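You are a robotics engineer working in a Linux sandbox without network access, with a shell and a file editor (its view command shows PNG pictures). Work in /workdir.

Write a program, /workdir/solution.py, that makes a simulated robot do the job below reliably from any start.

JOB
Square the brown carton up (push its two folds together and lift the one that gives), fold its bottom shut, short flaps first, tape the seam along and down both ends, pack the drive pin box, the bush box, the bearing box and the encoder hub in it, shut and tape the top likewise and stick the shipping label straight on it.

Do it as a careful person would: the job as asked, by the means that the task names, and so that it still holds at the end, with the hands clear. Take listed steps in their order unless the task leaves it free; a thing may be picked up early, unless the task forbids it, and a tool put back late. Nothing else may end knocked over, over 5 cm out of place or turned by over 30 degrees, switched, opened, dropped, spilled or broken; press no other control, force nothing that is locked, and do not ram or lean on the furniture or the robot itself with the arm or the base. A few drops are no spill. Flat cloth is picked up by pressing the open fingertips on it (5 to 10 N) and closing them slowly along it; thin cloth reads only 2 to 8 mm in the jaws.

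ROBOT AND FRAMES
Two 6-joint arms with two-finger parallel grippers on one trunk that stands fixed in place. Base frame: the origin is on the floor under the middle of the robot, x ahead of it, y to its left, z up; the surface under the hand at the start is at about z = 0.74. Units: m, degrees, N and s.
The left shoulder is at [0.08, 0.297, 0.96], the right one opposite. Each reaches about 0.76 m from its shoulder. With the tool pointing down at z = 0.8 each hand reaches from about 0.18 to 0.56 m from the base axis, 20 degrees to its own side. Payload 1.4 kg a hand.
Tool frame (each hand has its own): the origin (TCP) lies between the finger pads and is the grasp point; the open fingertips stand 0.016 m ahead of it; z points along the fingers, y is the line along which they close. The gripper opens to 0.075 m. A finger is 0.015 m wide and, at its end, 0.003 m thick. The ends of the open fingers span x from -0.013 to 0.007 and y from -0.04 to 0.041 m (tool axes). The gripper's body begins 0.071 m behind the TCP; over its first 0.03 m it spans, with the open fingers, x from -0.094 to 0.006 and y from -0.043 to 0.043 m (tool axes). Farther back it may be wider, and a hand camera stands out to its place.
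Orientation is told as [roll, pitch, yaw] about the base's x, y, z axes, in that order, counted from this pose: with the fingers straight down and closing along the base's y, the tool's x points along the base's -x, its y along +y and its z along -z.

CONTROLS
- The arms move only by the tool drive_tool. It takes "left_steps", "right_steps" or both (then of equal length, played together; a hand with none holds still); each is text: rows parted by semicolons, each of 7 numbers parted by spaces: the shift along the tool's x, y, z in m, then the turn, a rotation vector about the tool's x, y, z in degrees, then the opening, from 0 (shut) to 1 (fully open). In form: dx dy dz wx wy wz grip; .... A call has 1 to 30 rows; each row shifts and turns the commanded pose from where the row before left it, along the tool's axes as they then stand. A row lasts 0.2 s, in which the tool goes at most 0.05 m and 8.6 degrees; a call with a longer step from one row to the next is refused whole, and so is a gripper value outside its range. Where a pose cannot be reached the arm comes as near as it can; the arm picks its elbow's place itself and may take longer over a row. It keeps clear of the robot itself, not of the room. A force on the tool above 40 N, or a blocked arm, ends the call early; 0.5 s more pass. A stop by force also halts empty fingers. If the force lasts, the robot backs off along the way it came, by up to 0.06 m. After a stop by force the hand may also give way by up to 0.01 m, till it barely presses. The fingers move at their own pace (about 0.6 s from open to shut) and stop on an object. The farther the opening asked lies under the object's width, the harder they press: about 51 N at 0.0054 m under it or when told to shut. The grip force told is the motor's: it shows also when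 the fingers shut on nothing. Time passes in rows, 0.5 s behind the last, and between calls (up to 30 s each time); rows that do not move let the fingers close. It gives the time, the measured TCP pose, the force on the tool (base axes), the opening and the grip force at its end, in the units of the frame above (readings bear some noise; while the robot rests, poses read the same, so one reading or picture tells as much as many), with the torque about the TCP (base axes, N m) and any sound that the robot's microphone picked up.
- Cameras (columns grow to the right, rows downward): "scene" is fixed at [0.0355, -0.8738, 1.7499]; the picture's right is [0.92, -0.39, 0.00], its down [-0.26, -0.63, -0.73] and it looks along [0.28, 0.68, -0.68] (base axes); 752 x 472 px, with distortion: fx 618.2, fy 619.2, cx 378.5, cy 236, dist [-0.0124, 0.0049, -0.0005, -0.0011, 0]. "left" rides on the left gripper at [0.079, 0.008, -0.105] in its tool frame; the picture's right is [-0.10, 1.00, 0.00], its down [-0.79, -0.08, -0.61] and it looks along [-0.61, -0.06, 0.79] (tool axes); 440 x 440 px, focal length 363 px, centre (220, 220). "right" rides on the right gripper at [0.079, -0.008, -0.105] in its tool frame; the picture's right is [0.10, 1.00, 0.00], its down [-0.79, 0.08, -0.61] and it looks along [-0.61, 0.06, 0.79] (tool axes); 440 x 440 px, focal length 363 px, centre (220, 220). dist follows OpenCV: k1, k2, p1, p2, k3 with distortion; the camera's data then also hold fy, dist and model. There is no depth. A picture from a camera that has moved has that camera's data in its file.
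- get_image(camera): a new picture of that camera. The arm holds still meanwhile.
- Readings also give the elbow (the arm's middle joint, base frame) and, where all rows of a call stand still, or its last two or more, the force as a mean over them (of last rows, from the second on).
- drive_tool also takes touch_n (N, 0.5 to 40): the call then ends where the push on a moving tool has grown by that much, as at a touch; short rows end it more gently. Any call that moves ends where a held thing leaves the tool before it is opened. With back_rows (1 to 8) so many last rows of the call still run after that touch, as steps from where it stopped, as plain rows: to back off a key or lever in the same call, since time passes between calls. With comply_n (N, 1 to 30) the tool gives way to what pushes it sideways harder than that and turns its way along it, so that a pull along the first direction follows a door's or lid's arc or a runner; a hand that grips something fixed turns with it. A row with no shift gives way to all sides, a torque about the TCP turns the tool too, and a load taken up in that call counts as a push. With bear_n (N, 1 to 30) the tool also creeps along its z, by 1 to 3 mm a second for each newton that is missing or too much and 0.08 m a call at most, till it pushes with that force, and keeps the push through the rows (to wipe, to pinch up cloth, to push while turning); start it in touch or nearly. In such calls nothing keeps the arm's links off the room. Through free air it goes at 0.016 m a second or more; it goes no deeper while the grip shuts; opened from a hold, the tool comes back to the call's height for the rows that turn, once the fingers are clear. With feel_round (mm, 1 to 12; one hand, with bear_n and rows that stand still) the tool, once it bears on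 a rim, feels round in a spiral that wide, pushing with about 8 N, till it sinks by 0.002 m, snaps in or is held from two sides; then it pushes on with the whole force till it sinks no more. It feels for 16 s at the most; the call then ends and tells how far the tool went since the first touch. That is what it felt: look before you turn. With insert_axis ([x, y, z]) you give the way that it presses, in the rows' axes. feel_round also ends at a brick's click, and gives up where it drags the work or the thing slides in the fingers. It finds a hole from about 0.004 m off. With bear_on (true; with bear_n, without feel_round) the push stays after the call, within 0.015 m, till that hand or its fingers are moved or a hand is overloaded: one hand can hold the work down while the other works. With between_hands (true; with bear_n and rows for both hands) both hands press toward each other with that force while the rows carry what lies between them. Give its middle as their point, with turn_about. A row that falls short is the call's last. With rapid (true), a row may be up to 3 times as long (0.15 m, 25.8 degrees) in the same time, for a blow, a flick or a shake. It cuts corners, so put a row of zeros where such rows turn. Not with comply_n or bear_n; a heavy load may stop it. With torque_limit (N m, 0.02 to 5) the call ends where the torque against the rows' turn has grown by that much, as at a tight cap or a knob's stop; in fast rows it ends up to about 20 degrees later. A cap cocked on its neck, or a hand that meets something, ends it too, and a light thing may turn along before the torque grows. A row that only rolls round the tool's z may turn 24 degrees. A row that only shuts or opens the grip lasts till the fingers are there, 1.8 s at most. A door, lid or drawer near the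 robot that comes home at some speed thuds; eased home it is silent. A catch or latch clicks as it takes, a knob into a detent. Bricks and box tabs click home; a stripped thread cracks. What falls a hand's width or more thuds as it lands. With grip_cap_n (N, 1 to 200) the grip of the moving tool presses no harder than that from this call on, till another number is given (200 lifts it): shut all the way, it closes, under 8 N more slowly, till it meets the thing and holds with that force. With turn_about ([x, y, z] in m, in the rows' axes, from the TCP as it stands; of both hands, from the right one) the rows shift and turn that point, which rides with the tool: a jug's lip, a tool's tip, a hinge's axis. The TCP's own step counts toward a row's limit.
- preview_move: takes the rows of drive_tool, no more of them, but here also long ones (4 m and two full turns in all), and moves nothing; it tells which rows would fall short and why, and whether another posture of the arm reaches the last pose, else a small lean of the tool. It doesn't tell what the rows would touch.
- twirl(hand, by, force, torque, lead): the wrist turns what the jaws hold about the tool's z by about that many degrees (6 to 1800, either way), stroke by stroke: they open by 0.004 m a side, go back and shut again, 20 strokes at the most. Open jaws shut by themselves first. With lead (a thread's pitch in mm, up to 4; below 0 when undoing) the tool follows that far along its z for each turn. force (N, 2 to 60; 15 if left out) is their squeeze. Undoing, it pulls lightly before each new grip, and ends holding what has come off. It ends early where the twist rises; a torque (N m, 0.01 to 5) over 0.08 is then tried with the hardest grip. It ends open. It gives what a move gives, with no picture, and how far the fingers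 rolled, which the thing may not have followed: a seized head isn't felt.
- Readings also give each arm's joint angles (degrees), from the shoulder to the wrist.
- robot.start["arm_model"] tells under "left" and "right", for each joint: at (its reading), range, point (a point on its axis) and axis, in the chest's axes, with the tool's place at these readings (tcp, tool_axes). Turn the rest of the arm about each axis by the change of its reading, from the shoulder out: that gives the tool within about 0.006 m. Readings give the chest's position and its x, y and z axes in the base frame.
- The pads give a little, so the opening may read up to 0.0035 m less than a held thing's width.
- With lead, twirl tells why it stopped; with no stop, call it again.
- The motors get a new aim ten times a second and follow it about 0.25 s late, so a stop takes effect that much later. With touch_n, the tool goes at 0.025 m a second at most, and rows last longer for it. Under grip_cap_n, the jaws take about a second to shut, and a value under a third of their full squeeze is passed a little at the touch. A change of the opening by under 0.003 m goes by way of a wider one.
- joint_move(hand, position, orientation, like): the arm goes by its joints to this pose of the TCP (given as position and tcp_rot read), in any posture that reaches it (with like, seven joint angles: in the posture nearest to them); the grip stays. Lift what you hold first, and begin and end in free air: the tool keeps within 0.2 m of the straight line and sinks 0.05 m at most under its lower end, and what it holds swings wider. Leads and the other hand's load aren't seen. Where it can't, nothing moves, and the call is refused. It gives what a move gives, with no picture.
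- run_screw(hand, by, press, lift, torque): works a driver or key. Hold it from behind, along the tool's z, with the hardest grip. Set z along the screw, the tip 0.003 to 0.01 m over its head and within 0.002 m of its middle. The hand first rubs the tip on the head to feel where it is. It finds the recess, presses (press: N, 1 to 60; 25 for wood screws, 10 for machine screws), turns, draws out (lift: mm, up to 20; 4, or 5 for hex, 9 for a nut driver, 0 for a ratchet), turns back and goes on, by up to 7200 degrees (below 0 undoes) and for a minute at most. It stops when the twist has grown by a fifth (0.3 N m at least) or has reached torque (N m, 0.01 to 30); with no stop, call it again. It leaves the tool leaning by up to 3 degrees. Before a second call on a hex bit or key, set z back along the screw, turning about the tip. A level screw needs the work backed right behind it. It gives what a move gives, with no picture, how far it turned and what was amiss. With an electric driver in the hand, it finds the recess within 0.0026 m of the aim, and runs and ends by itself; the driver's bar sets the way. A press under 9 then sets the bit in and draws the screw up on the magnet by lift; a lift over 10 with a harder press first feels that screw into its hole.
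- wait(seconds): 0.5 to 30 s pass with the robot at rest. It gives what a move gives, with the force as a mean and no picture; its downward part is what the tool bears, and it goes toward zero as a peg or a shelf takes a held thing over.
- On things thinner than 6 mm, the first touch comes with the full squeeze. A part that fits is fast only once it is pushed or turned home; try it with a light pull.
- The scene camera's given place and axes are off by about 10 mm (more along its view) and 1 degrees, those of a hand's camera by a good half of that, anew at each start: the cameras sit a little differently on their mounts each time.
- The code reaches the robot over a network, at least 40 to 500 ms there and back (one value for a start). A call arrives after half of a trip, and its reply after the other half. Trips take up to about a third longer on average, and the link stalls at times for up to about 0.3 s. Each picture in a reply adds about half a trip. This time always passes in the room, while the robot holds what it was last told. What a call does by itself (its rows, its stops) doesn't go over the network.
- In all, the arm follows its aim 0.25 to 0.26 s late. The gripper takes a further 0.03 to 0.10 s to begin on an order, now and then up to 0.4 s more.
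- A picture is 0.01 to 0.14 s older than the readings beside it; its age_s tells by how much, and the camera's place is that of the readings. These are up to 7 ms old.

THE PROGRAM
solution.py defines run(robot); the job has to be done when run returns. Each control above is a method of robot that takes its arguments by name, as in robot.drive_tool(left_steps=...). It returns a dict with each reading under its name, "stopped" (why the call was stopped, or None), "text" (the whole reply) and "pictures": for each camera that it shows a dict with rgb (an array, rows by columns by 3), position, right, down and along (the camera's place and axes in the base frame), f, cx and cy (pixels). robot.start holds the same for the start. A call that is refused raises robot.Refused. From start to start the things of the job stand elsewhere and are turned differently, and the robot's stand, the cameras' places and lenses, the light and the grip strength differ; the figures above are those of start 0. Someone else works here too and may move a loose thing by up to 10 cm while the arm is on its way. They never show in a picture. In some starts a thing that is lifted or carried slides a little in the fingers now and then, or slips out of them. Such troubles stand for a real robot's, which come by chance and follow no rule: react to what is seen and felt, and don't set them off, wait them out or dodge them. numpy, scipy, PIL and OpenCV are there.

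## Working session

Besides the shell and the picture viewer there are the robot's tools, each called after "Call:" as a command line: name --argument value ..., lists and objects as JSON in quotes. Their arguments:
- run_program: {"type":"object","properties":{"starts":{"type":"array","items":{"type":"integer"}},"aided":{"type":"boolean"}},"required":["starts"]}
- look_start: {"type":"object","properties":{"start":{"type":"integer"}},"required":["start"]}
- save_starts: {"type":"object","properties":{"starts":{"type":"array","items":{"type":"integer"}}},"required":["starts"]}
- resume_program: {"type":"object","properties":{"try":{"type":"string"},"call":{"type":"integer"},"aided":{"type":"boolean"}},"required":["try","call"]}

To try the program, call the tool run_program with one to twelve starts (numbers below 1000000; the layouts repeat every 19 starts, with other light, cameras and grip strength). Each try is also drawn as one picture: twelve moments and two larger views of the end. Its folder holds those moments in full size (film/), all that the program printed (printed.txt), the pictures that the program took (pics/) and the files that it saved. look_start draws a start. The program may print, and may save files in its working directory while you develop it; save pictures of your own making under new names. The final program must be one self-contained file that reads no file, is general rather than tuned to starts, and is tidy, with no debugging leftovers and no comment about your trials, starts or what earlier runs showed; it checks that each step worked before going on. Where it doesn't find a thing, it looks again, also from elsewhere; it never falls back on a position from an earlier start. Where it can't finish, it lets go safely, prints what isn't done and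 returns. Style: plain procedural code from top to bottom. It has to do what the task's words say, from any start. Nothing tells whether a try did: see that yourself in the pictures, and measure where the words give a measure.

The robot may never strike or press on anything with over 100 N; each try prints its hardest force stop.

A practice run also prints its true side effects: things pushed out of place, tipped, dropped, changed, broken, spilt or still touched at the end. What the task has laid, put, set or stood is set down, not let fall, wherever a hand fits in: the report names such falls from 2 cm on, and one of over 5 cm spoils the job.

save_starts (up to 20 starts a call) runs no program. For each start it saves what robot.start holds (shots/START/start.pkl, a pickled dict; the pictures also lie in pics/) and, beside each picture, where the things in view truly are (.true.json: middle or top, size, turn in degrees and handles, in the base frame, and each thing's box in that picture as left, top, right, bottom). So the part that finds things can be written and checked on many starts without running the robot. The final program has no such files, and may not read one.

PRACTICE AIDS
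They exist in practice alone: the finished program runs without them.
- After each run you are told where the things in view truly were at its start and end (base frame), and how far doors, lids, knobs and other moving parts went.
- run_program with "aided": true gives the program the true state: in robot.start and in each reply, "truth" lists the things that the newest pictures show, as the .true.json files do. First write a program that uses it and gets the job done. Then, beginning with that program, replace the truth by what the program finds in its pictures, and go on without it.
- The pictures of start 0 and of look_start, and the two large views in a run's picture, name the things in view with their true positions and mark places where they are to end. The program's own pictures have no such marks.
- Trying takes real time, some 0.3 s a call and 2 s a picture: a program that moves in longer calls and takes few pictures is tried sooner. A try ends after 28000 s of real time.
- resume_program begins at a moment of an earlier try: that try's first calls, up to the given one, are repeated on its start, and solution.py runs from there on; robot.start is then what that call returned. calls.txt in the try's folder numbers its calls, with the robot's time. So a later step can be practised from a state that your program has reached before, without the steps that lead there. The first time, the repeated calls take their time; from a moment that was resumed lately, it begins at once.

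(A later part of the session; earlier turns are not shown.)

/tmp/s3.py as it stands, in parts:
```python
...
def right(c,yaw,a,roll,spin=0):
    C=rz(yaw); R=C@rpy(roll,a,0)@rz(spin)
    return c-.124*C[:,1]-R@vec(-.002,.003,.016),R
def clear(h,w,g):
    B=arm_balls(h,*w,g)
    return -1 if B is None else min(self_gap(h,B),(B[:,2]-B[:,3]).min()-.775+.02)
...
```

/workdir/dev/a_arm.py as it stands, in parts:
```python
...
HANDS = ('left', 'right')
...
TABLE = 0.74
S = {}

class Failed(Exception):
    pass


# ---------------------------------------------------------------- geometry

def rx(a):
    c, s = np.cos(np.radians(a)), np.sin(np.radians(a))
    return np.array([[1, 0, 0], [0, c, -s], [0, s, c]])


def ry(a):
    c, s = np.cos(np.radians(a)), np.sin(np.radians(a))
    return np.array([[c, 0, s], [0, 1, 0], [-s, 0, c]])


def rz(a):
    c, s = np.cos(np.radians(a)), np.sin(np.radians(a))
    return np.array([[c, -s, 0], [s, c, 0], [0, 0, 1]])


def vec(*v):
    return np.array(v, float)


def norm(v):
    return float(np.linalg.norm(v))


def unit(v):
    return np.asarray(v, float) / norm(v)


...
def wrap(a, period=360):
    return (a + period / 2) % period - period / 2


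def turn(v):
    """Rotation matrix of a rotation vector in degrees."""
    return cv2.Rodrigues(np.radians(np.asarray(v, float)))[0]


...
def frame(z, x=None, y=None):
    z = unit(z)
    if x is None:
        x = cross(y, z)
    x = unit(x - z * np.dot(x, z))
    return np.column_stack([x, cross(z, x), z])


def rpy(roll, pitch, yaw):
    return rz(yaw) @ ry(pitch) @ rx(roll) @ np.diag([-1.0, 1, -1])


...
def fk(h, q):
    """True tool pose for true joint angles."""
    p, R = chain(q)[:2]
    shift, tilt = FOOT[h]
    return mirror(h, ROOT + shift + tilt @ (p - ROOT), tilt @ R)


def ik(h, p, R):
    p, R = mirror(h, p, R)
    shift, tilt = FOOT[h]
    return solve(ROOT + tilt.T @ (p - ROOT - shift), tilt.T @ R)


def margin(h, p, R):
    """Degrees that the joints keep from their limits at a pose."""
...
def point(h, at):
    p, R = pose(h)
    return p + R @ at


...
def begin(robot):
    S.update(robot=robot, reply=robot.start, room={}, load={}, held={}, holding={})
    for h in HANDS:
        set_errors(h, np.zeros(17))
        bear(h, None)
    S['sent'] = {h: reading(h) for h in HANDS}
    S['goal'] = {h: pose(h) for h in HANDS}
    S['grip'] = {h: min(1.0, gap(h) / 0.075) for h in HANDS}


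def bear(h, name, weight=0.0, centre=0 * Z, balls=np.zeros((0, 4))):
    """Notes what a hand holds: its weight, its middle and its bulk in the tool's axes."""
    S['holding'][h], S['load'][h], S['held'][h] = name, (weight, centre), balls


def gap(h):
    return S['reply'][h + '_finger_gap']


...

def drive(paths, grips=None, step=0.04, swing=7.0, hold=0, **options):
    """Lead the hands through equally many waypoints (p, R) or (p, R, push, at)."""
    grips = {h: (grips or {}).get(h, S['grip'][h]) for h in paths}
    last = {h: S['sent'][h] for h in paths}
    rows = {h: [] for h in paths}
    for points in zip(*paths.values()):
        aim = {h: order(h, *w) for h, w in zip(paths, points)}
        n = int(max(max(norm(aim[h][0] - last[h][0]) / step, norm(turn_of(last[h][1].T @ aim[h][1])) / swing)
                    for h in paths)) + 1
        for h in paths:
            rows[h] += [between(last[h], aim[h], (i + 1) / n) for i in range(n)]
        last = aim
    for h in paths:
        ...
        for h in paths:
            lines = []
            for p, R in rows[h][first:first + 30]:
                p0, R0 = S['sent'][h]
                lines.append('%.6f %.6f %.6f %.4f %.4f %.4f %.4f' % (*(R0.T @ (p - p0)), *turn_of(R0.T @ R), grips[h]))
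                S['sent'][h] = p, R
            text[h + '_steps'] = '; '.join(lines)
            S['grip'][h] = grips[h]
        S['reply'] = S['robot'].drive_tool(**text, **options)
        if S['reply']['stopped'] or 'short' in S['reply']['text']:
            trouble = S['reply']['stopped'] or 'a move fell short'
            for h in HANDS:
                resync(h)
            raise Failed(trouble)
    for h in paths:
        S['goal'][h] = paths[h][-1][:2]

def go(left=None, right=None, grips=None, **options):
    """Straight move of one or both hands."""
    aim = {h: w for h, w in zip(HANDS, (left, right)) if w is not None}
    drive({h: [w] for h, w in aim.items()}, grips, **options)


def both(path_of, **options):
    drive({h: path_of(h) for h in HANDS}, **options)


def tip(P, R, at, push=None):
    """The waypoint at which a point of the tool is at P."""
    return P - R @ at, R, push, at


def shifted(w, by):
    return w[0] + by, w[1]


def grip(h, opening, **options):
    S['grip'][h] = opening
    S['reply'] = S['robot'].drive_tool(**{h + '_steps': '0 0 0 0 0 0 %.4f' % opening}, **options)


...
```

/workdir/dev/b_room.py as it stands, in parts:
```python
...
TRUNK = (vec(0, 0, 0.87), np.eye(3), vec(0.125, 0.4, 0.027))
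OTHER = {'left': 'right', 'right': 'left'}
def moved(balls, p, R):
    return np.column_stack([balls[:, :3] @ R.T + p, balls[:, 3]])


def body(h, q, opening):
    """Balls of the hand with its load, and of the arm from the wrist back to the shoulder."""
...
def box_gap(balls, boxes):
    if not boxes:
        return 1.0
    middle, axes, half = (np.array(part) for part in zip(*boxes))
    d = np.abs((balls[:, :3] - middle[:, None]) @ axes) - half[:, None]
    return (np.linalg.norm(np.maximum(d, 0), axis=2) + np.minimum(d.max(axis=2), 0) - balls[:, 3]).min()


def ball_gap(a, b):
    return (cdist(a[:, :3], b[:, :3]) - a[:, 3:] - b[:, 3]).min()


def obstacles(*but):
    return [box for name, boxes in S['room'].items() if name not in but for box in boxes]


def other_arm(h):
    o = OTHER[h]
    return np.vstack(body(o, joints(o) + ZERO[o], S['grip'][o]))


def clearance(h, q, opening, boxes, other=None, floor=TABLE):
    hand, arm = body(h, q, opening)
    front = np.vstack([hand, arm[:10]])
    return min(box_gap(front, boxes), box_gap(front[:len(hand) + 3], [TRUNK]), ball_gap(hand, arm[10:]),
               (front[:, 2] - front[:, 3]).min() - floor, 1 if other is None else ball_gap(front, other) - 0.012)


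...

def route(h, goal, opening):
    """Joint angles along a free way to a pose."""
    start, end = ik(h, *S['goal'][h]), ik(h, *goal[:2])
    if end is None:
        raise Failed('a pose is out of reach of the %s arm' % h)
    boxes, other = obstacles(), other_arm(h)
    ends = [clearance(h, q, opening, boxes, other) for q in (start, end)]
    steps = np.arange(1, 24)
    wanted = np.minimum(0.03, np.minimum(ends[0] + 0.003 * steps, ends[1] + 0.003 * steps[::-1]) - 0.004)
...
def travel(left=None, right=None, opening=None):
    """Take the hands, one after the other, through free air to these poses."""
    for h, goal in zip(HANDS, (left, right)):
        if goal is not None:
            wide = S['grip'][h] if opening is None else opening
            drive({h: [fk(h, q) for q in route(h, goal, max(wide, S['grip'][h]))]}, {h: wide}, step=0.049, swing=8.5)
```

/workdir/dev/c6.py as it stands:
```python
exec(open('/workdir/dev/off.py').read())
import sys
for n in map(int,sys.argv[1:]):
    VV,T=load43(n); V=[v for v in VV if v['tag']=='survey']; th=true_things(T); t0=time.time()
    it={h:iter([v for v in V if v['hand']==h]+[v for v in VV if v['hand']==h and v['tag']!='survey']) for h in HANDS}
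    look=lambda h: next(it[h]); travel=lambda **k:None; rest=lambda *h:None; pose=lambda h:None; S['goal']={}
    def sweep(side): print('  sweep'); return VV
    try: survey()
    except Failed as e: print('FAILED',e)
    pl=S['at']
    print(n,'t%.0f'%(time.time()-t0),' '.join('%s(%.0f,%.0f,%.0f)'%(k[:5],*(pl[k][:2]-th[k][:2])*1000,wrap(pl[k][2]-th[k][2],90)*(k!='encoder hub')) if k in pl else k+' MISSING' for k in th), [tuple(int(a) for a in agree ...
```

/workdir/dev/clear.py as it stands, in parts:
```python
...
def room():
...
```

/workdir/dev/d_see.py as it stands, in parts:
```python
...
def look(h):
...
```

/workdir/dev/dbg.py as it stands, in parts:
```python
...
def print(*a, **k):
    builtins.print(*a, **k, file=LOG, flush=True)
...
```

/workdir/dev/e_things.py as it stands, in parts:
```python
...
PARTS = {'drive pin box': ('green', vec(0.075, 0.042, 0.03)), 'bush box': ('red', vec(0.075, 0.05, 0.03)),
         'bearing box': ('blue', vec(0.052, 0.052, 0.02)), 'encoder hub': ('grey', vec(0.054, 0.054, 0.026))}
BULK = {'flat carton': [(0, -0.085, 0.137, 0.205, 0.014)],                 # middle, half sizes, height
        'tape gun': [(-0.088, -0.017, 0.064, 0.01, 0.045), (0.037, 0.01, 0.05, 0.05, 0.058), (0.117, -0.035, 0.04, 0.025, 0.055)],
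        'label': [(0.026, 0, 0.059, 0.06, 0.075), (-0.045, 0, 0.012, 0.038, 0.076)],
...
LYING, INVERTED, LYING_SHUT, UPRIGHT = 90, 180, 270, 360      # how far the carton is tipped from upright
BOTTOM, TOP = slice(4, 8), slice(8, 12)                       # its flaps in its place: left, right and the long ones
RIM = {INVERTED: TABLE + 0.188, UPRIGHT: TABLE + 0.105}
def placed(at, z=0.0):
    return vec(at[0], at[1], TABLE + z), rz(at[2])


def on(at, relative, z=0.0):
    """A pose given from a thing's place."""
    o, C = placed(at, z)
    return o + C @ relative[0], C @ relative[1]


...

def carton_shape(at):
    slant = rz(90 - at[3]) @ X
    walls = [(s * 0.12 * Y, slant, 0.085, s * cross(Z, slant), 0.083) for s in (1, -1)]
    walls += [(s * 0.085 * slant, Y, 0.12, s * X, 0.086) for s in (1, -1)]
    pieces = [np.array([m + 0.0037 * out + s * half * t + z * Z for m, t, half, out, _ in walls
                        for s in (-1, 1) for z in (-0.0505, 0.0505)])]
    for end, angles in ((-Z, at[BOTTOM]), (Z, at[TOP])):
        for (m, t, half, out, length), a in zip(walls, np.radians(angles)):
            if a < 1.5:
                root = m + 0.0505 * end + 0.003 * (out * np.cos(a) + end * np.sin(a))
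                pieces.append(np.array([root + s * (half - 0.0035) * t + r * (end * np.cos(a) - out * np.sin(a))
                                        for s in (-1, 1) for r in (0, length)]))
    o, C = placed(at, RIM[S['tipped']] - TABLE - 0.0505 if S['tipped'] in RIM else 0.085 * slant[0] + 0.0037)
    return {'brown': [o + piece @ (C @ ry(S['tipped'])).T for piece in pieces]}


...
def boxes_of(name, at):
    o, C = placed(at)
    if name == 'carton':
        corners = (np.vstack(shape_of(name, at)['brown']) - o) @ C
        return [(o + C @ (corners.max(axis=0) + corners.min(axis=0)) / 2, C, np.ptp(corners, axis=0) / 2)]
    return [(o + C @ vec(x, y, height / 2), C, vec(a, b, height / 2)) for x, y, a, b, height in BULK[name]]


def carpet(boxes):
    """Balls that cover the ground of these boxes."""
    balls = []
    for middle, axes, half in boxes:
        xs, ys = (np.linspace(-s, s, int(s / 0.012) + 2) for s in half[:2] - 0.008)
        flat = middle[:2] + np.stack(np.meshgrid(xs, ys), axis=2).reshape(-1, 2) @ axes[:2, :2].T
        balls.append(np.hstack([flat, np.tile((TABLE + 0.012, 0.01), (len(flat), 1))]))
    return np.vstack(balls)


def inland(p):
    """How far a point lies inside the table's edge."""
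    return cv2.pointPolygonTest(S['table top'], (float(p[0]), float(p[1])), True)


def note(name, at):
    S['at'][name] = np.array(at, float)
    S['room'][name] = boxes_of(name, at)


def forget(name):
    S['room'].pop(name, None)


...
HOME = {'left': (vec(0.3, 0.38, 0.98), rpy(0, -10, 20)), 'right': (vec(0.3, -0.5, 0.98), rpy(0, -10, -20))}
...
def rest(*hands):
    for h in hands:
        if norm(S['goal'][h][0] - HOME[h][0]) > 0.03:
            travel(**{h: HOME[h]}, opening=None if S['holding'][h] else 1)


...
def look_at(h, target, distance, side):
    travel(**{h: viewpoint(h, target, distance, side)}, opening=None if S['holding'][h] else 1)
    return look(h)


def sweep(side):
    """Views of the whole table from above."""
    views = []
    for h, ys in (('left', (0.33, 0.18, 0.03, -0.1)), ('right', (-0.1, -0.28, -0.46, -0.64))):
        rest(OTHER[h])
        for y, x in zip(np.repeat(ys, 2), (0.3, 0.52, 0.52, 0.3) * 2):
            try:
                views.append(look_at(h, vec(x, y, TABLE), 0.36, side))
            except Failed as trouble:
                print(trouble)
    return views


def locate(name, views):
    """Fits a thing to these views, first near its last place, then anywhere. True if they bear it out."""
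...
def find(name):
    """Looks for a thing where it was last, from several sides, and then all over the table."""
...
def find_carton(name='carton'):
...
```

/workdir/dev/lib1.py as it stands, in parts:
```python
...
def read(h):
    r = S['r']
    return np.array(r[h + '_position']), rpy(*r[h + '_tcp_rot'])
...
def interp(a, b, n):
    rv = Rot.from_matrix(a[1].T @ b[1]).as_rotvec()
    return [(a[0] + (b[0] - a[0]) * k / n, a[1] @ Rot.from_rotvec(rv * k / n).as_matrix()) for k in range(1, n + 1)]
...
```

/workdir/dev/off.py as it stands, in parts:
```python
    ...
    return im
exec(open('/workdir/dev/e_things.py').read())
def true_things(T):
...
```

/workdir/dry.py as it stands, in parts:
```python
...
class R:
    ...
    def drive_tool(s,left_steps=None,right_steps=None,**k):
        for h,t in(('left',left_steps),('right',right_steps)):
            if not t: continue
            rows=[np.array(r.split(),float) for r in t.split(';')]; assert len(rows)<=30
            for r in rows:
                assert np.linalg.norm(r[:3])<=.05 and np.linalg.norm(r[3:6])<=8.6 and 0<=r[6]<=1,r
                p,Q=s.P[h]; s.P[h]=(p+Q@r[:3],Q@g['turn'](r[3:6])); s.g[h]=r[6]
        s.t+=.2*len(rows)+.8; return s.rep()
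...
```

```bash
cd /workdir; python3 - <<'P'
s=open('dev/a_arm.py').read()
s=s.replace("""class Failed(Exception):
    pass
""","""class Failed(Exception):
    pass


def check(holds, trouble):
    if not holds and S['rehearsal'] is None:
        raise Failed(trouble)
""")
s=s.replace("S.update(robot=robot, reply=robot.start, room={}, load={}, held={}, holding={})","S.update(robot=robot, reply=robot.start, rehearsal=None, room={}, load={}, held={}, holding={}, grasp={})")
s=s.replace("""    last = {h: S['sent'][h] for h in paths}
""","""    if S['rehearsal'] is not None:
        return imagine(paths, grips)
    last = {h: S['sent'][h] for h in paths}
""")
s=s.replace("""def grip(h, opening, **options):
    S['grip'][h] = opening
    S['reply'] = S['robot'].drive_tool(**{h + '_steps': '0 0 0 0 0 0 %.4f' % opening}, **options)
""","""def grip(h, opening):
    S['grip'][h] = opening
    if S['rehearsal'] is None:
        S['reply'] = S['robot'].drive_tool(**{h + '_steps': '0 0 0 0 0 0 %.4f' % opening})
""")
s=s.replace("def drive(paths, grips=None, step=0.04, swing=7.0, hold=0, **options):","def drive(paths, grips=None, step=0.04, swing=7.0, hold=0):").replace("drive_tool(**text, **options)","drive_tool(**text)")
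open('dev/a_arm.py','w').write(s)

s=open('dev/b_room.py').read()
a=s.index("def clearance("); b=s.index("def route(")
s=s[:a]+'''def own_gap(hand, arm):
    return min(box_gap(np.vstack([hand, arm[:3]]), [TRUNK]), ball_gap(hand, arm[10:]))


def clearance(h, q, opening, boxes, other):
    hand, arm = body(h, q, opening)
    front = np.vstack([hand, arm[:10]])
    return min(box_gap(front, boxes), own_gap(hand, arm), (front[:, 2] - front[:, 3]).min() - TABLE, ball_gap(front, other) - 0.012)


'''+s[b:]
s=s.replace("""            drive({h: [fk(h, q) for q in route(h, goal, max(wide, S['grip'][h]))]}, {h: wide}, step=0.049, swing=8.5)
""","""            way = [goal] if S['rehearsal'] is not None else [fk(h, q) for q in route(h, goal, max(wide, S['grip'][h]))]
            drive({h: way}, {h: wide}, step=0.049, swing=8.5)


def imagine(paths, grips):
    \"\"\"Stands in for a move during a rehearsal: notes how much play the arms keep, and what room they take.\"\"\"
    for h, path in paths.items():
        for w in path:
            free = margin(h, *w[:2])
            if free < 0:
                raise Failed('out of reach')
            hand, arm = body(h, ik(h, *w[:2]), grips[h])
            S['rehearsal'].append((min(free / 10, own_gap(hand, arm) / 0.012), np.vstack([hand, arm[:10]])))
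        S['goal'][h], S['grip'][h] = path[-1][:2], grips[h]


def rehearse(action, *arguments):
    \"\"\"Goes through an action without moving. Gives its ease (1 is ample play, 0 none) and the balls that the arms sweep.\"\"\"
    kept = {key: dict(S[key]) for key in ('goal', 'grip', 'load', 'held', 'holding', 'grasp')}
    S['rehearsal'] = record = [(1, np.array([[0, 0, 9.0, 0]]))]
    try:
        action(*arguments)
    except Failed:
        record.append((-9, record[0][1]))
    S.update(kept, rehearsal=None)
    return min(r[0] for r in record), np.vstack([r[1] for r in record])


def ease(boxes, action, *arguments):
    play, balls = rehearse(action, *arguments)
    return play if play < 0 else min(play, box_gap(balls, boxes) / 0.012)


def choose(options, rate):
    \"\"\"Of some (drawback, option) pairs, the option whose ease outweighs its drawback most. None if none will do.\"\"\"
    best, chosen = -9, None
    for drawback, option in sorted(options, key=lambda pair: pair[0]):
        if 1 - drawback <= best:
            break
        mark = rate(option)
        if mark > 0.2 and min(mark, 1) - drawback > best:
            best, chosen = min(mark, 1) - drawback, option
    return chosen
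""")
open('dev/b_room.py','w').write(s)

s=open('dev/e_things.py').read()
a=s.index("def carpet("); b=s.index("def inland(")
s=s[:a]+'''def stuffing(boxes):
    """Balls that fill these boxes."""
    balls = []
    for middle, axes, half in boxes:
        r = min(half.min(), max(0.012, half.max() / 6))
        inner = np.stack(np.meshgrid(*(np.linspace(r - s, s - r, int(s / r + 0.9)) for s in half)), axis=3).reshape(-1, 3)
        balls.append(np.column_stack([middle + inner @ axes.T, np.full(len(inner), r)]))
    return np.vstack(balls)


'''+s[b:]
s=s.replace("""        'tape gun': [(-0.088""","""        'lying carton': [(0, 0, 0.14, 0.138, 0.175)], 'standing carton': [(0, 0, 0.092, 0.128, 0.19)],
        'tape gun': [(-0.088""")
s=s.replace("""def carton_shape(at):
""","""def carton_frame(at, tipped):
    \"\"\"The middle between the carton's walls, and its axes: y along the seam, z toward its top.\"\"\"
    o, C = placed(at, RIM[tipped] - TABLE - 0.0505 if tipped in RIM else 0.088)
    return o, C @ ry(tipped)


def carton_shape(at):
""")
s=s.replace("""    o, C = placed(at, RIM[S['tipped']] - TABLE - 0.0505 if S['tipped'] in RIM else 0.085 * slant[0] + 0.0037)
    return {'brown': [o + piece @ (C @ ry(S['tipped'])).T for piece in pieces]}
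""","""    o, C = carton_frame(at, S['tipped'])
    if S['tipped'] not in RIM:
        o = o - 0.085 * (1 - slant[0]) * Z
    return {'brown': [o + piece @ C.T for piece in pieces]}
""")
s=s.replace("""    rest(OTHER[h])
    for side, distance in""","""    if norm(S['goal'][OTHER[h]][0] - middle) < 0.3:
        rest(OTHER[h])
    for side, distance in""")
open('dev/e_things.py','w').write(s)
P
cat > dev/f_hold.py <<'P'


# ---------------------------------------------------------------- picking up and putting down
# A grasp is the tool's pose as seen from the place of the thing that it holds.

WIDTH = {'drive pin box': 0.042, 'bush box': 0.049, 'bearing box': 0.052, 'encoder hub': 0.025, 'tape gun': 0.021}
ROLLER = vec(0.143, -0.048, 0.029)


def part_grasp(name, yaw=0, pitch=0):
    R = rpy(0, pitch, yaw)
    return (0.021 if name == 'bearing box' else 0.028) * Z + 0.004 * R[:, 0], R


def part_grasps(name, pitches=(0, -15, 15, -30, 30, -45)):
    yaws = range(0, 360, {'bearing box': 90, 'encoder hub': 20}.get(name, 180))
    return [(abs(pitch) / 100, part_grasp(name, yaw, pitch)) for yaw in yaws for pitch in pitches]


def gun_grasp(lean, yaw):
    """The fingers take the handle just behind the roll, and lean toward the nose."""
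    return vec(-0.053 if yaw else -0.058, -0.017, 0.023), rpy(0, -lean, 0) @ rz(yaw)


TAPING_GRASP = gun_grasp(20, 180)


def hold(h, name, grasp):
    p, R = grasp
    weight, middle = (3.9, vec(0.022, 0.002, 0.029)) if name == 'tape gun' else (1.5, 0.013 * Z)
    bear(h, name, weight, R.T @ (middle - p), moved(stuffing(boxes_of(name, vec(0, 0, 0))), -R.T @ (p + TABLE * Z), R.T))
    S['grasp'][h] = grasp


def reach_down(h, w, opening):
    go(**{h: shifted(w, 0.09 * Z)})
    go(**{h: shifted(w, 0.035 * Z)}, grips={h: opening})
    go(**{h: w}, step=0.01)


def best_grasp(h, name, at, grasps):
    """The grasp and the opening with which a hand gets best at a thing in this place, or None."""
    boxes = obstacles(name)
    options = [(drawback + narrow, (grasp, opening)) for drawback, grasp in grasps
               for narrow, opening in ((0, 1), (0.25, (WIDTH[name] + 0.012) / 0.075))]
    return choose(options, lambda o: ease(boxes, reach_down, h, on(at, o[0]), o[1]))


def take_hold(h, name, grasps):
    """Looks at a thing once more from just above it, and grips it."""
    for _ in range(4):
        before = S['at'][name]
        way = best_grasp(h, name, before, grasps)
        check(way is not None, 'the %s hand cannot get at the %s' % (h, name))
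        travel(**{h: shifted(on(before, way[0]), 0.09 * Z)}, opening=1)
        if not locate(name, [look(h)]):
            find(name)
        elif (np.abs(S['at'][name] - before) < (0.008, 0.008, 8)).all():
            reach_down(h, on(S['at'][name], way[0]), way[1])
            grip(h, 0)
            check(abs(gap(h) - WIDTH[name]) < 0.006, 'the fingers missed the ' + name)
            hold(h, name, way[0])
            return forget(name)
    raise Failed('the %s is not to be made out from above' % name)


def lift(h, height):
    w = S['goal'][h]
    go(**{h: shifted(w, 0.03 * Z)}, step=0.015)
    go(**{h: shifted(w, height * Z)})
    check(gap(h) > 0.012, 'the %s slipped out of the fingers' % S['holding'][h])


def let_go(h, w):
    """Lowers what a hand holds till it stands, opens a little and draws back."""
    name = S['holding'][h]
    go(**{h: shifted(w, 0.015 * Z)}, step=0.03)
    go(**{h: shifted(w, 0.003 * Z)}, step=0.005)
    check(gap(h) > 0.012, 'the %s slipped out of the fingers' % name)
    bear(h, None)
    go(**{h: w})
    grip(h, (WIDTH[name] + 0.011) / 0.075)
    go(**{h: shifted(w, 0.04 * Z)}, step=0.015)


def set_down(h, at):
    name, w = S['holding'][h], on(at, S['grasp'][h])
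    let_go(h, w)
    note(name, at)
    go(**{h: shifted(w, 0.09 * Z)}, grips={h: 1})
    if not locate(name, [look(h)]):
        find(name)


def put_down(h, at):
    travel(**{h: shifted(on(at, S['grasp'][h]), 0.06 * Z)})
    set_down(h, at)


def move_part(h, name, places, suits):
    """Carries a part to the best of these (drawback, place) pairs that lies free and suits."""
    def rate(at):
        free = min(inland(at) - 0.03, box_gap(stuffing(boxes_of(name, at)), obstacles(name)) - 0.025) / 0.012
        free = free if free < 0.2 else min(free, ease(obstacles(name), reach_down, h, on(at, S['grasp'][h]), 1))
        return free if free < 0.2 else min(free, suits(at))

    take_hold(h, name, part_grasps(name))
    place = choose(places, rate)
    check(place is not None, 'no free place for the ' + name)
    lift(h, 0.06)
    put_down(h, place)


def slide_gun(grasp, start, end):
    """The gun is too long to be carried by this grasp: it stays on the table."""
    hold('right', 'tape gun', grasp)
    way = [start + t * vec(*(end - start)[:2], wrap(end[2] - start[2])) for t in np.linspace(0, 1, 6)]
    drive({'right': [on(at, grasp, 0.002) for at in way]}, step=0.012, swing=4)


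def sliding_grasps(start, end):
    grasps = [(abs(lean - 10) / 100, gun_grasp(lean, yaw)) for lean in (10, 25, 40) for yaw in (0, 180)]
    return [(drawback, g) for drawback, g in grasps if rehearse(slide_gun, g, start, end)[0] > 0.4]


def shift_gun(end):
    for _ in range(3):
        if norm((S['at']['tape gun'] - end)[:2]) < 0.012 and abs(wrap(S['at']['tape gun'][2] - end[2])) < 4:
            return
        take_hold('right', 'tape gun', sliding_grasps(S['at']['tape gun'], end))
        slide_gun(S['grasp']['right'], S['at']['tape gun'], end)
        set_down('right', end)
    raise Failed('the tape gun does not stay where it is put')
P
cat > dev/g_carton.py <<'P'


# ---------------------------------------------------------------- the moves on the carton
# The wrists are soft, so a push is given as a force with its waypoint. The creases spring back and are bent too far.

OUT = {'left': 1, 'right': -1}
EDGE = {h: vec(-0.002, -0.003 * OUT[h], 0.016) for h in HANDS}     # the inner edge of the shut fingertips
PACKING = {'drive pin box': (0.036, 0, 16), 'bush box': (-0.027, 0, 0),     # across the carton, height, roll of the hand
           'bearing box': (-0.027, 0.03, 0), 'encoder hub': (0.036, 0.03, 5)}


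def sin(a):
    return np.sin(np.radians(a))


def cos(a):
    return np.cos(np.radians(a))


def lean(C, h, roll, pitch=0):
    return C @ rpy(-OUT[h] * roll, pitch, 0)


def across(C, a, dip):
    """The left tool points along the seam and down, its jaws open across the seam and are turned about it by a."""
    return C @ ry(a) @ frame(vec(0, -cos(dip), -sin(dip)), y=X)


def lag(h, w):
    """How far the working point of a waypoint is from where it should be."""
    return point(h, w[3]) - w[0] - w[1] @ w[3]


def span():
    return norm(point('left', EDGE['left']) - point('right', EDGE['right']))


def square(at, spot):
    """Takes the flat carton between the fingertips, slides it to the spot, presses the folds together and lifts the right one."""
    def fold(h, place, out, up, roll=12, push=0, down=0):
        o, C = placed(place, up)
        return tip(o + C @ vec(-0.01, 0.12 + out if h == 'left' else -0.29 - out, 0), lean(C, h, roll), EDGE[h],
                   -push * OUT[h] * C[:, 1] - down * Z)

    def corner(h, wall, tilt, push, roll, middle=None, out=0 * Z, pitch=0):
        a, b = 0.242 * (sin(tilt) * Z - cos(tilt) * e), 0.172 * (sin(wall - tilt) * Z + cos(wall - tilt) * e)
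        heel = o + 0.12 * e if middle is None else o + (middle - (a + b) @ e / 2) * e
        force = -OUT[h] * push * unit(a - b) - (3 * Z if h == 'left' and middle is None else 0)
        return tip(heel + out + (a + 0.001 * Z if h == 'left' else b), lean(C, h, roll, pitch), EDGE[h], force)

    level, roll = {'left': 0.001, 'right': 0.005}, {'left': 5, 'right': 12}
    travel(*(fold(h, at, 0.014, 0.07, roll[h]) for h in HANDS), opening=0)
    both(lambda h: [fold(h, at, 0.014, 0.014, roll[h])], step=0.025)
    both(lambda h: [fold(h, at, 0.014, level[h], roll[h]), fold(h, at, 0, level[h], roll[h], 7)], step=0.008)
    check(0.4 < span() < 0.425, 'the fingertips missed the folds')
    both(lambda h: [fold(h, at + t * (spot - at), 0, level[h], roll[h] + t * (12 - roll[h]), 7) for t in (0.25, 0.5, 0.75, 1)], step=0.01, swing=2)
    go(fold('left', spot, 0, 0, 12, 23, 4), fold('right', spot, 0, 0.005, 12, 23), step=0.007)
    flat = span()
    go(right=fold('right', spot, -0.003, 0.035, 12, 23), step=0.005)
    C = rz(spot[2])
    o, e = placed(spot)[0] - 0.01 * C[:, 0], -C[:, 1]
    go(corner('left', 14, 0, 7, 12), corner('right', 14, 0, 7, 14), step=0.012)
    go(corner('left', 40, 0, 5, 14), corner('right', 40, 0, 5, 25), step=0.015)
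    check(flat - 0.04 < span() < flat - 0.006, 'the fold did not give')
    for stages, push, hold_rows in (([(55, 6, 22), (70, 15, 35), (90, 25, 45), (105, 32, 45), (120, 38, 45), (135, 43, 45), (140, 44, 45)], 4, 3),
                                    ([(130, 35, 40), (115, 22, 40), (100, 10, 40), (92, 0, 40)], 2, 0)):
        both(lambda h: [corner(h, wall, tilt, push, roll if h == 'left' else 35, 0.07) for wall, tilt, roll in stages], step=0.017, hold=hold_rows)
    go(corner('left', 92, 0, 0, 35, 0.07, 0.008 * Z - 0.025 * e), corner('right', 92, 0, 0, 38, 0.07, 0.06 * e - 0.006 * Z, -15), step=0.012)
    go(corner('left', 92, 0, 0, 40, 0.07, 0.033 * Z - 0.04 * e), corner('right', 92, 0, 0, 40, 0.07, 0.09 * e - 0.036 * Z, -35))


def squared_place(spot):
    return vec(*(placed(spot)[0] - 0.087 * rz(spot[2])[:, 1])[:2], spot[2])


def clamp(h, middle, yaw, a, off=0.0, force=0, roll=30):
    """A hand on its short wall: two open fingertips of the left one turn the carton about the shut ones of the right."""
    C = rz(yaw)
    out = OUT[h] * C[:, 1]
    R, at = (across(C, a, 36), vec(-0.01, 0, 0.016)) if h == 'left' else (lean(C, h, roll, -50), EDGE[h])
    return tip(middle + (0.124 + off) * out, R, at, -force * out)


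def carry_carton(at, tipped, to, tip_by):
    """Clamps the carton between the hands and takes it to another place, level or tipped on by a quarter turn."""
    start, end = (o + 0.013 * C[:, 2] for o, C in (carton_frame(at, tipped), carton_frame(to, tipped + tip_by)))
    first, roll = -50 * tip_by / 90, 40 if tipped == LYING else 30
    travel(left=clamp('left', start + 0.03 * Z, at[2], first, 0.06), opening=1)
    travel(right=clamp('right', start + 0.03 * Z, at[2], first, 0.06, roll=roll), opening=0)
    both(lambda h: [clamp(h, start, at[2], first, 0.025, roll=roll)])
    both(lambda h: [clamp(h, start, at[2], first, 0, 8, roll)], step=0.01)
    check(0.235 < norm(point('left', vec(-0.01, 0, 0.016)) - point('right', EDGE['right'])) < 0.265, 'the hands missed the walls')
    height = TABLE + 0.175 if tip_by else start[2] + 0.004
    both(lambda h: [clamp(h, vec(*(start + t * (end - start))[:2], height), at[2] + t * (to[2] - at[2]), first + t * tip_by,
                          0, 8, roll + t * (30 - roll)) for t in np.linspace(0, 1, 10)], step=0.02 if tip_by else 0.012, swing=5)
    both(lambda h: [clamp(h, end - 0.002 * Z, to[2], first + tip_by, 0, 8)], step=0.01)
    both(lambda h: [clamp(h, end, to[2], first + tip_by, 0.03)], step=0.012)
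    both(lambda h: [clamp(h, end + 0.03 * Z, to[2], first + tip_by, 0.06)])


def fold_short(at, rim):
    """Each hand folds its flap in, and then pinches it against the wall."""
    o, C = placed(at, rim - TABLE)
    o = o - 0.012 * C[:, 0]

    def flap(h, a, r=0.062, off=0.0, force=0, wide=0.075):
        out = OUT[h] * C[:, 1]
        normal = cos(a) * out + sin(a) * Z
        roll, pitch = (np.interp(a, (0, 90), v) for v in (((30, 20), (-10, -10)) if h == 'left' else ((22, 20), (-42, -22))))
        return tip(o - 0.004 * Z + 0.12 * out + r * (cos(a) * Z - sin(a) * out) + (0.004 + off) * normal, lean(C, h, roll, pitch),
                   vec(-0.002, -OUT[h] * (wide / 2 + 0.003 * (a < 100)), 0.016), -force * normal)

    def back(off, force=0):
        return tip(o - 0.018 * Z - (0.124 + off) * C[:, 1], lean(C, 'right', 25, -35), vec(-0.002, 0.0405, 0.016), force * C[:, 1])

    def need(a):
        return min(6, a / 4)

    def pinch(h):
        for a, wide in ((150, 0.045), (160, 0.032), (165, 0.023)):
            drive({h: [flap(h, a, 0.05, 0, 2, wide)]}, {h: wide / 0.075}, step=0.006, hold=1)

    travel(flap('left', 0, 0.055, 0.05), back(0.05), opening=1)
    go(flap('left', -20, off=0.01), back(0.02))
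    angles = np.arange(0, 121, 10)
    drive({'left': [flap('left', a, force=need(a)) for a in angles] + [flap('left', 135, 0.055, force=6)],
           'right': [back(0, need(a) * max(0, cos(a))) for a in angles] + [back(0.002)]}, step=0.012)
    pinch('left')
    drive({'right': [back(0.02), flap('right', -20, off=0.01)]}, step=0.025)
    drive({'right': [flap('right', a, force=need(a)) for a in angles] + [flap('right', 135, 0.055, force=6)]}, step=0.012)
    pinch('right')
    both(lambda h: [flap(h, 135, 0.05)], grips={h: 1 for h in HANDS}, step=0.008)
    both(lambda h: [flap(h, 100), flap(h, 60), flap(h, 0, 0.075, 0.02)], step=0.025)


def fold_long(at, rim):
    """Folds the far flap and then the near one; in the end the left hand holds both down."""
    o, C = placed(at, rim - TABLE)
    n, d = C[:, 0], C[:, 1]

    def flap(h, a, off=0.0, force=0, brace=0):
        out = OUT[h] * n
        normal = cos(a) * out + sin(a) * Z
        P = o - 0.002 * Z + 0.085 * out + np.interp(a, (45, 90), (0.068, 0.062)) * (cos(a) * Z - sin(a) * out) + (0.004 + off) * normal
        if h == 'left':
            return tip(P + 0.042 * d, across(C, 20, 45), vec(0.004, -0.0405, 0.016), -force * normal - brace * n)
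        return tip(P + 0.015 * d, lean(C, h, 25, -35), vec(-0.008, 0, 0.016), -force * normal)

    def back(off, force=0):
        return tip(o - 0.036 * Z + 0.022 * d - (0.089 + off) * n, C @ rx(38) @ rpy(0, -53, 0), vec(-0.01, 0, 0.016), force * n)

    def straddle(u, z, force):
        return tip(o + 0.055 * d + u * n + z * Z, across(C, 0, 45), vec(0.004, 0, 0.016), -force * Z)

    def need(a):
        return min(8, a / 2.5)

    angles = np.linspace(0, 90, 10)
    travel(shifted(flap('left', 0, 0.03), 0.11 * d), shifted(back(0.03), 0.04 * Z - 0.2 * d), opening=1)
    go(flap('left', 0, 0.025), back(0.02))
    drive({'left': [flap('left', a, 0, need(a) + 8 * (a > 85)) for a in angles], 'right': [back(0, need(a) * cos(a)) for a in angles]}, step=0.012)
    check(norm(lag('left', flap('left', 90))) < 0.022, 'the far long flap does not go down')
    go(right=back(0.02))
    go(right=flap('right', 0, 0.025), grips={'right': 0}, step=0.025)
    drive({'right': [flap('right', a, 0, need(a) + 4 * (a > 85)) for a in angles],
           'left': [flap('left', 90, 0, 16, need(a) * cos(a)) for a in angles]}, step=0.012)
    check(norm(lag('right', flap('right', 90))) < 0.022, 'the near long flap does not go down')
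    go(left=straddle(0.06, 0.01, 4), step=0.008, swing=4)
    go(left=straddle(0.03, 0.008, 4), step=0.01)
    go(left=straddle(0, 0.008, 2), grips={'left': 0.6}, step=0.01)
    go(left=straddle(0, 0.002, 16), step=0.006)
    drive({'right': [flap('right', 90, 0.03), shifted(flap('right', 90, 0.07), -0.08 * d)]})


def run_tape(at, rim):
    """Rolls the tape up the right wall, along the seam and down the left wall, and tears it off."""
    o, C = placed(at, rim - TABLE)
    n, d = C[:, 0], C[:, 1]
    grasp = S['grasp']['right']
    nose = grasp[1].T @ (ROLLER - grasp[0])

    def gun(s, z, slope, along=0.0, down=0.0):
        G = frame(-n, x=-cos(slope) * d - sin(slope) * Z)
        return tip(o + s * d + z * Z, G @ grasp[1], nose, along * d - down * Z)

    def roll(step, *points):
        drive({'right': [gun(*p) for p in points]}, step=step, swing=3)

    def roller():
        return (point('right', nose) - o) @ C

    def steady(z, force=0):
        R = C @ frame(rz(-130) @ vec(cos(29), 0, -sin(29)), x=-Z) @ rz(-55)
        return tip(o + 0.065 * n + 0.085 * d + z * Z, R, vec(0.003, 0, 0.016), -force * Z)

    travel(right=gun(-0.2, -0.02, 86))
    go(right=gun(-0.155, -0.06, 86), step=0.02)
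    roll(0.006, (-0.136, -0.06, 86, 6))
    roll(0.008, (-0.136, -0.012, 86, 6), (-0.136, 0, 86, 4))
    roll(0.005, (-0.133, 0.01, 86, 2), (-0.122, 0.015, 86, 0.5, 1), (-0.116, 0.014, 85, 0, 5), (-0.105, 0.014, 84, 0, 7))
    roll(0.01, (-0.04, 0.014, 78, 0, 8))
    go(left=shifted(S['goal']['left'], 0.025 * Z), step=0.015)
    go(left=steady(0.03), grips={'left': 0})
    go(left=steady(0.003, 12), step=0.01)
    roll(0.01, *((s, 0.014, np.interp(s, (-0.04, 0.1), (78, 42)), 0, 7) for s in np.linspace(-0.02, 0.1, 7)))
    roll(0.008, (0.116, 0.014, 41, 0, 4), (0.124, 0.013, 40, 0, 2))
    for s in np.arange(0.132, 0.154, 0.004):
        roll(0.004, (s, 0.009, 40, 0, 0.8))
        if roller()[2] < 0.006:
            break
    roll(0.005, (s + 0.006, -0.002, 39), (s + 0.006, -0.014, 38))
    roll(0.006, (s + 0.004, -0.016, 38, -2))
    s = np.clip(roller()[1], 0.125, 0.16)
    roll(0.006, (s, -0.016, 38, -5), (s, -0.06, 38, -5))
    roll(0.01, (s + 0.005, -0.06, 40), (s + 0.03, -0.05, 55))
    roll(0.015, (s + 0.055, 0.045, 75))
    go(left=steady(0.035), step=0.015)
    travel(left=HOME['left'], opening=1)
    drive({'right': [gun(0, 0.06, 86), gun(-0.2, 0.04, 86)]})


def packing_poses(name, at):
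    """The right tool above the open carton, and where it sets a part down."""
    u, z, roll = PACKING[name]
    o, C = placed(at, 0.006 + z)
    p, R = on(vec(*(o + u * C[:, 0])[:2], at[2] - 90), part_grasp(name), 0.006 + z)
    heel, T = o + (u - 0.021) * C[:, 0], turn(-roll * C[:, 1])
    p, R = heel + T @ (p - heel), T @ R
    return (vec(p[0], p[1], TABLE + 0.232), R), (p, R)


def label_tool(P, yaw, dip=28):
    C = rz(yaw)
    return tip(P, frame(C @ ry(dip) @ X, x=C[:, 1]), vec(-0.002, 0, 0.016))


def peel_label(at):
    """Pinches the end that stands out from the feeder, and lifts the label off."""
    o, C = placed(at, 0.075)
    n, end = C[:, 0], o - 0.057 * C[:, 0]
    travel(left=label_tool(end - 0.04 * n + 0.05 * Z, at[2], 35), opening=0.3)
    go(left=label_tool(end - 0.02 * n + 0.004 * Z, at[2]), step=0.02)
    go(left=label_tool(end + 0.015 * n, at[2]), step=0.008)
    grip('left', 0)
    drive({'left': [label_tool(end + 0.015 * n + 0.05 * Z, at[2]), label_tool(end - 0.01 * n + 0.13 * Z, at[2])]}, step=0.008)
    bear('left', 'label', balls=np.array([(x, y, z, 0.02) for x in (-0.02, 0.02) for y in (-0.02, 0.02) for z in (0.04, 0.07, 0.09)]))


def lay_label(at):
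    """Sets the label's free end on the near long flap, lowers the rest round it and dabs it down."""
    o, C = placed(at, RIM[UPRIGHT] + 0.004 - TABLE)
    d, end = C[:, 1], o + C @ vec(-0.042, -0.025, 0)

    def arc(a, r=0.097):
        return label_tool(end + r * (cos(a) * d + sin(a) * Z), at[2] - 90)

    def dab(s, z, force=0):
        return tip(end + s * d + z * Z, C @ rpy(12, -10, 0), vec(-0.002, 0, 0.016), -force * Z)

    def dabs(*stations):
        drive({'right': [w for s in stations for w in (dab(s, 0.012), dab(s, -0.003, 6), dab(s, -0.003, 6), dab(s, 0.012))]}, step=0.007)

    travel(left=shifted(arc(48), 0.06 * Z))
    go(left=shifted(arc(48), 0.03 * Z))
    go(left=arc(48), step=0.008)
    drive({'left': [arc(a) for a in (40, 30, 20, 10, 4)]}, step=0.006)
    bear('left', None)
    travel(right=dab(0.01, 0.05), opening=0.4)
    dabs(0.01, 0.03)
    go(right=dab(0.03, -0.003, 6), step=0.007)
    grip('left', 0.15)
    go(left=arc(4, 0.135), step=0.005)
    go(left=shifted(arc(4, 0.16), 0.06 * Z))
    travel(left=HOME['left'], opening=1)
    dabs(0.03, 0.05, 0.07, 0.088, 0.105)
    go(right=dab(0.105, 0.07))
P
cat > dev/h_job.py <<'P'


# ---------------------------------------------------------------- the plan

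def around(centre, *steps):
    """Places round a preferred one, each with its drawback."""
    offsets = np.stack(np.meshgrid(*steps), axis=3).reshape(-1, 3)
    return [(norm(offset * (4, 4, 0.012)), centre + offset) for offset in offsets]


def ground(name, start, end=None):
    """The room that a thing takes in a place, or on its way to another."""
    way = [start] if end is None else [start + t * (end - start) for t in (0, 0.5, 1)]
    return stuffing([box for at in way for box in boxes_of(name, at)])


def all_closing(at):
    for rim in RIM.values():
        fold_short(at, rim)
        fold_long(at, rim)
        hold('right', 'tape gun', TAPING_GRASP)
        run_tape(at, rim)
        bear('right', None)
    lay_label(at)


def all_packing(at):
    carry_carton(S['work'], INVERTED, at, 90)
    carry_carton(at, LYING_SHUT, at, 90)
    for name in PARTS:
        drive({'right': packing_poses(name, at)})
    carry_carton(at, UPRIGHT, S['work'], 0)


def all_opening(spot):
    square(S['at']['flat carton'], spot)
    carry_carton(squared_place(spot), LYING, S['work'], 90)


def plan():
    """Chooses where the carton is squared, closed and packed, and where the gun waits. Notes the room that this takes."""
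    fixed, flat, home = S['room']['leaflet'] + S['room']['label'], S['at']['flat carton'], S['at']['tape gun']
    steps, zone = np.arange(-4, 5), []

    def settle(what, options, action, bulk, boxes):
        def rate(at):
            free = min(inland(at) - 0.07, box_gap(bulk(at), boxes)) / 0.012
            return free if free < 0.2 else min(free, ease(fixed, action, at))

        place = choose(options, rate)
        check(place is not None, 'no room to %s the carton' % what)
        zone.extend([bulk(place), rehearse(action, place)[1]])
        return place

    S['work'] = settle('close', around(vec(0.395, -0.19, 31), 0.015 * steps, 0.02 * steps, (0, -5, 5)), all_closing,
                       lambda at: ground('standing carton', at), fixed + S['room']['tape gun'])
    S['aside'] = settle('pack', around(vec(0.37, -0.28, 12), 0.015 * steps, 0.02 * steps, (0, -8, 8)), all_packing,
                        lambda at: np.vstack([ground('lying carton', at), ground('standing carton', at, S['work'])]), fixed)
    spots = [(drawback / 2 + norm((at - flat) * (2, 2, 0.008)), at)
             for drawback, at in around(vec(0.385, -0.14, 5), 0.02 * steps, 0.025 * steps, (0, -10, 10, 20))]
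    S['spot'] = settle('square', spots, all_opening,
                       lambda at: np.vstack([ground('flat carton', at), ground('lying carton', squared_place(at))]), fixed)
    zone += [ground('flat carton', flat, S['spot']), ground('lying carton', squared_place(S['spot']), S['work'])]
    S['zone'] = np.vstack([balls[balls[:, 2] - balls[:, 3] < TABLE + 0.08] for balls in zone])
    S['gun home'] = home
    S['park'] = parking(home)


def parking(start):
    """A place to which the gun can be slid, where it is out of the way and can be taken up for taping."""
    boxes = obstacles('tape gun', *PARTS)

    def rate(at):
        free = min(inland(at) - 0.06, box_gap(S['zone'], boxes_of('tape gun', at))) / 0.012
        free = free if free < 0.2 else min(free, ease(boxes, reach_down, 'right', on(at, TAPING_GRASP), 1))
        return free if free < 0.2 else min(free, max([-9] + [ease(boxes, slide_gun, g, start, at) for _, g in sliding_grasps(start, at)[:1]]))

    steps = 0.03 * np.arange(-5, 6)
    place = choose([(drawback / 2 + norm((at - start)[:2]), at) for drawback, at in around(vec(0.35, -0.62, 35), steps, steps, (-10, 0, 10, 25))], rate)
    check(place is not None, 'no place for the tape gun to wait')
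    return place


# ---------------------------------------------------------------- the job

def withdraw(h):
    """Draws a hand back the way that gains most room."""
    p, R = S['goal'][h]
    ways = [(p + 0.05 * unit(d), R) for d in (Z, -R[:, 2], OUT[h] * Y + 0.3 * Z, Z - R[:, 2])]
    boxes, other = obstacles(), other_arm(h)
    ways = [(clearance(h, ik(h, *w), S['grip'][h], boxes, other), i, w) for i, w in enumerate(ways) if margin(h, *w) > 2]
    if ways:
        go(**{h: max(ways)[2]}, step=0.015)


def recover(hands):
    """After some trouble: puts back what the hands still hold, and takes them clear."""
    for h in hands:
        name = S['holding'][h]
        if name in WIDTH and gap(h) < 0.012:
            bear(h, None)
            note(name, S['at'][name])
            grip(h, 1)
        withdraw(h)
    for h in hands:
        if S['holding'][h] in WIDTH:
            put_down(h, S['at'][S['holding'][h]])
    rest(*hands)


def attempt(step, *arguments, hands=HANDS, tries=3):
    for tries_left in reversed(range(tries)):
        try:
            return step(*arguments)
        except (Failed, S['robot'].Refused) as trouble:
            print('%s: %s' % (step.__name__.replace('_', ' '), trouble))
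            if not tries_left:
                raise Failed(str(trouble))
            recover(hands)


def in_the_way(name, at):
    return box_gap(S['zone'], boxes_of(name, at)) < 0.015


def clear_away(name):
    if in_the_way(name, S['at'][name]):
        here = S['at'][name]
        places = [(2 * norm((vec(x, y) - here[:2])) + abs(yaw) / 900, vec(x, y, here[2] + yaw)) for x in np.arange(0.2, 0.56, 0.03)
                  for y in np.arange(0, 0.46, 0.03) for yaw in range(-150, 181, 30)]
        move_part('left', name, places, lambda at: (box_gap(S['zone'], boxes_of(name, at)) - 0.02) / 0.012)


def make_room():
    plan()
    rest('right')
    for name in sorted(PARTS, key=lambda name: -S['at'][name][1]):
        attempt(clear_away, name, tries=5)
    rest('left')
    attempt(shift_gun, S['park'])


def square_up():
    find_carton('flat carton')
    square(S['at']['flat carton'], S['spot'])
    forget('flat carton')
    S.update(tipped=LYING, leaning=15)
    note('carton', [*squared_place(S['spot']), 81] + [0] * 8)
    find_carton()
    check(S['at']['carton'][3] > 65, 'the carton does not stay square')


def move_carton(place, tipped):
    carry_carton(S['at']['carton'], S['tipped'], S[place], tipped - S['tipped'])
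    S['tipped'] = tipped
    note('carton', [*S[place], *S['at']['carton'][3:]])
    find_carton()


def flaps_now(angles):
    at = S['at']['carton'].copy()
    at[BOTTOM if S['tipped'] == INVERTED else TOP] = angles
    note('carton', at)


def fold_short_flaps():
    fold_short(S['at']['carton'], RIM[S['tipped']])
    flaps_now((100, 100, 0, 0))
    find_carton()


def fetch_gun():
    if best_grasp('right', 'tape gun', S['at']['tape gun'], [(0, TAPING_GRASP)]) is None:
        shift_gun(parking(S['at']['tape gun']))
    take_hold('right', 'tape gun', [(0, TAPING_GRASP)])
    lift('right', 0.09)


def shut_and_tape():
    rim = RIM[S['tipped']]
    fold_long(S['at']['carton'], rim)
    flaps_now((100, 100, 90, 90))
    o, C = placed(S['at']['carton'], rim - TABLE - 0.05)
    check(locate('carton', [look_at('right', o, 0.36, C @ side) for side in (vec(-0.4, -1, 1), vec(0.3, -1, 1))]), 'the carton is not seen shut')
    attempt(fetch_gun, hands=['right'], tries=5)
    run_tape(S['at']['carton'], rim)
    put_down('right', S['park'])
    S['leaning'] = 0.5
    find_carton()


def pack(name):
    upright = part_grasps(name, [0])
    if best_grasp('right', name, S['at'][name], upright) is None or S['at'][name][1] > 0.06:
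        rest('right')
        steps = 0.025 * np.arange(-4, 7)
        move_part('left', name, around(vec(0.27, -0.05, 0), steps, steps, range(-150, 181, 30)),
                  lambda at: max(ease(obstacles(name), reach_down, 'right', on(at, g), 1) for _, g in upright))
    rest('left')
    take_hold('right', name, upright)
    lift('right', 0.08)
    above, inside = packing_poses(name, S['at']['carton'])
    travel(right=above)
    let_go('right', inside)
    go(right=above)


def stick_label():
    find('label')
    peel_label(S['at']['label'])
    lay_label(S['at']['carton'])
    find_carton()


def gun_back():
    shift_gun(S['gun home'])


JOB = [('find the things', survey), ('make room', make_room), ('square the carton up', square_up),
       ('turn its bottom up', move_carton, 'work', INVERTED), ('fold the short bottom flaps', fold_short_flaps),
       ('shut and tape the bottom', shut_and_tape), ('lay the carton on its side', move_carton, 'aside', LYING_SHUT),
       ('stand it upright', move_carton, 'aside', UPRIGHT), *(('pack the ' + name, pack, name) for name in PARTS),
       ('bring the carton back', move_carton, 'work', UPRIGHT), ('fold the short top flaps', fold_short_flaps),
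       ('shut and tape the top', shut_and_tape), ('stick the label on', stick_label), ('put the tape gun back', gun_back)]


def run(robot):
    begin(robot)
    for done, (_, step, *arguments) in enumerate(JOB):
        try:
            attempt(step, *arguments)
        except (Failed, robot.Refused):
            print('Not done: ' + '; '.join(entry[0] for entry in JOB[done:]))
            break
    try:
        recover(HANDS)
    except (Failed, robot.Refused) as trouble:
        print('The hands stay where they are:', trouble)
P
```

```text
(no output)
```

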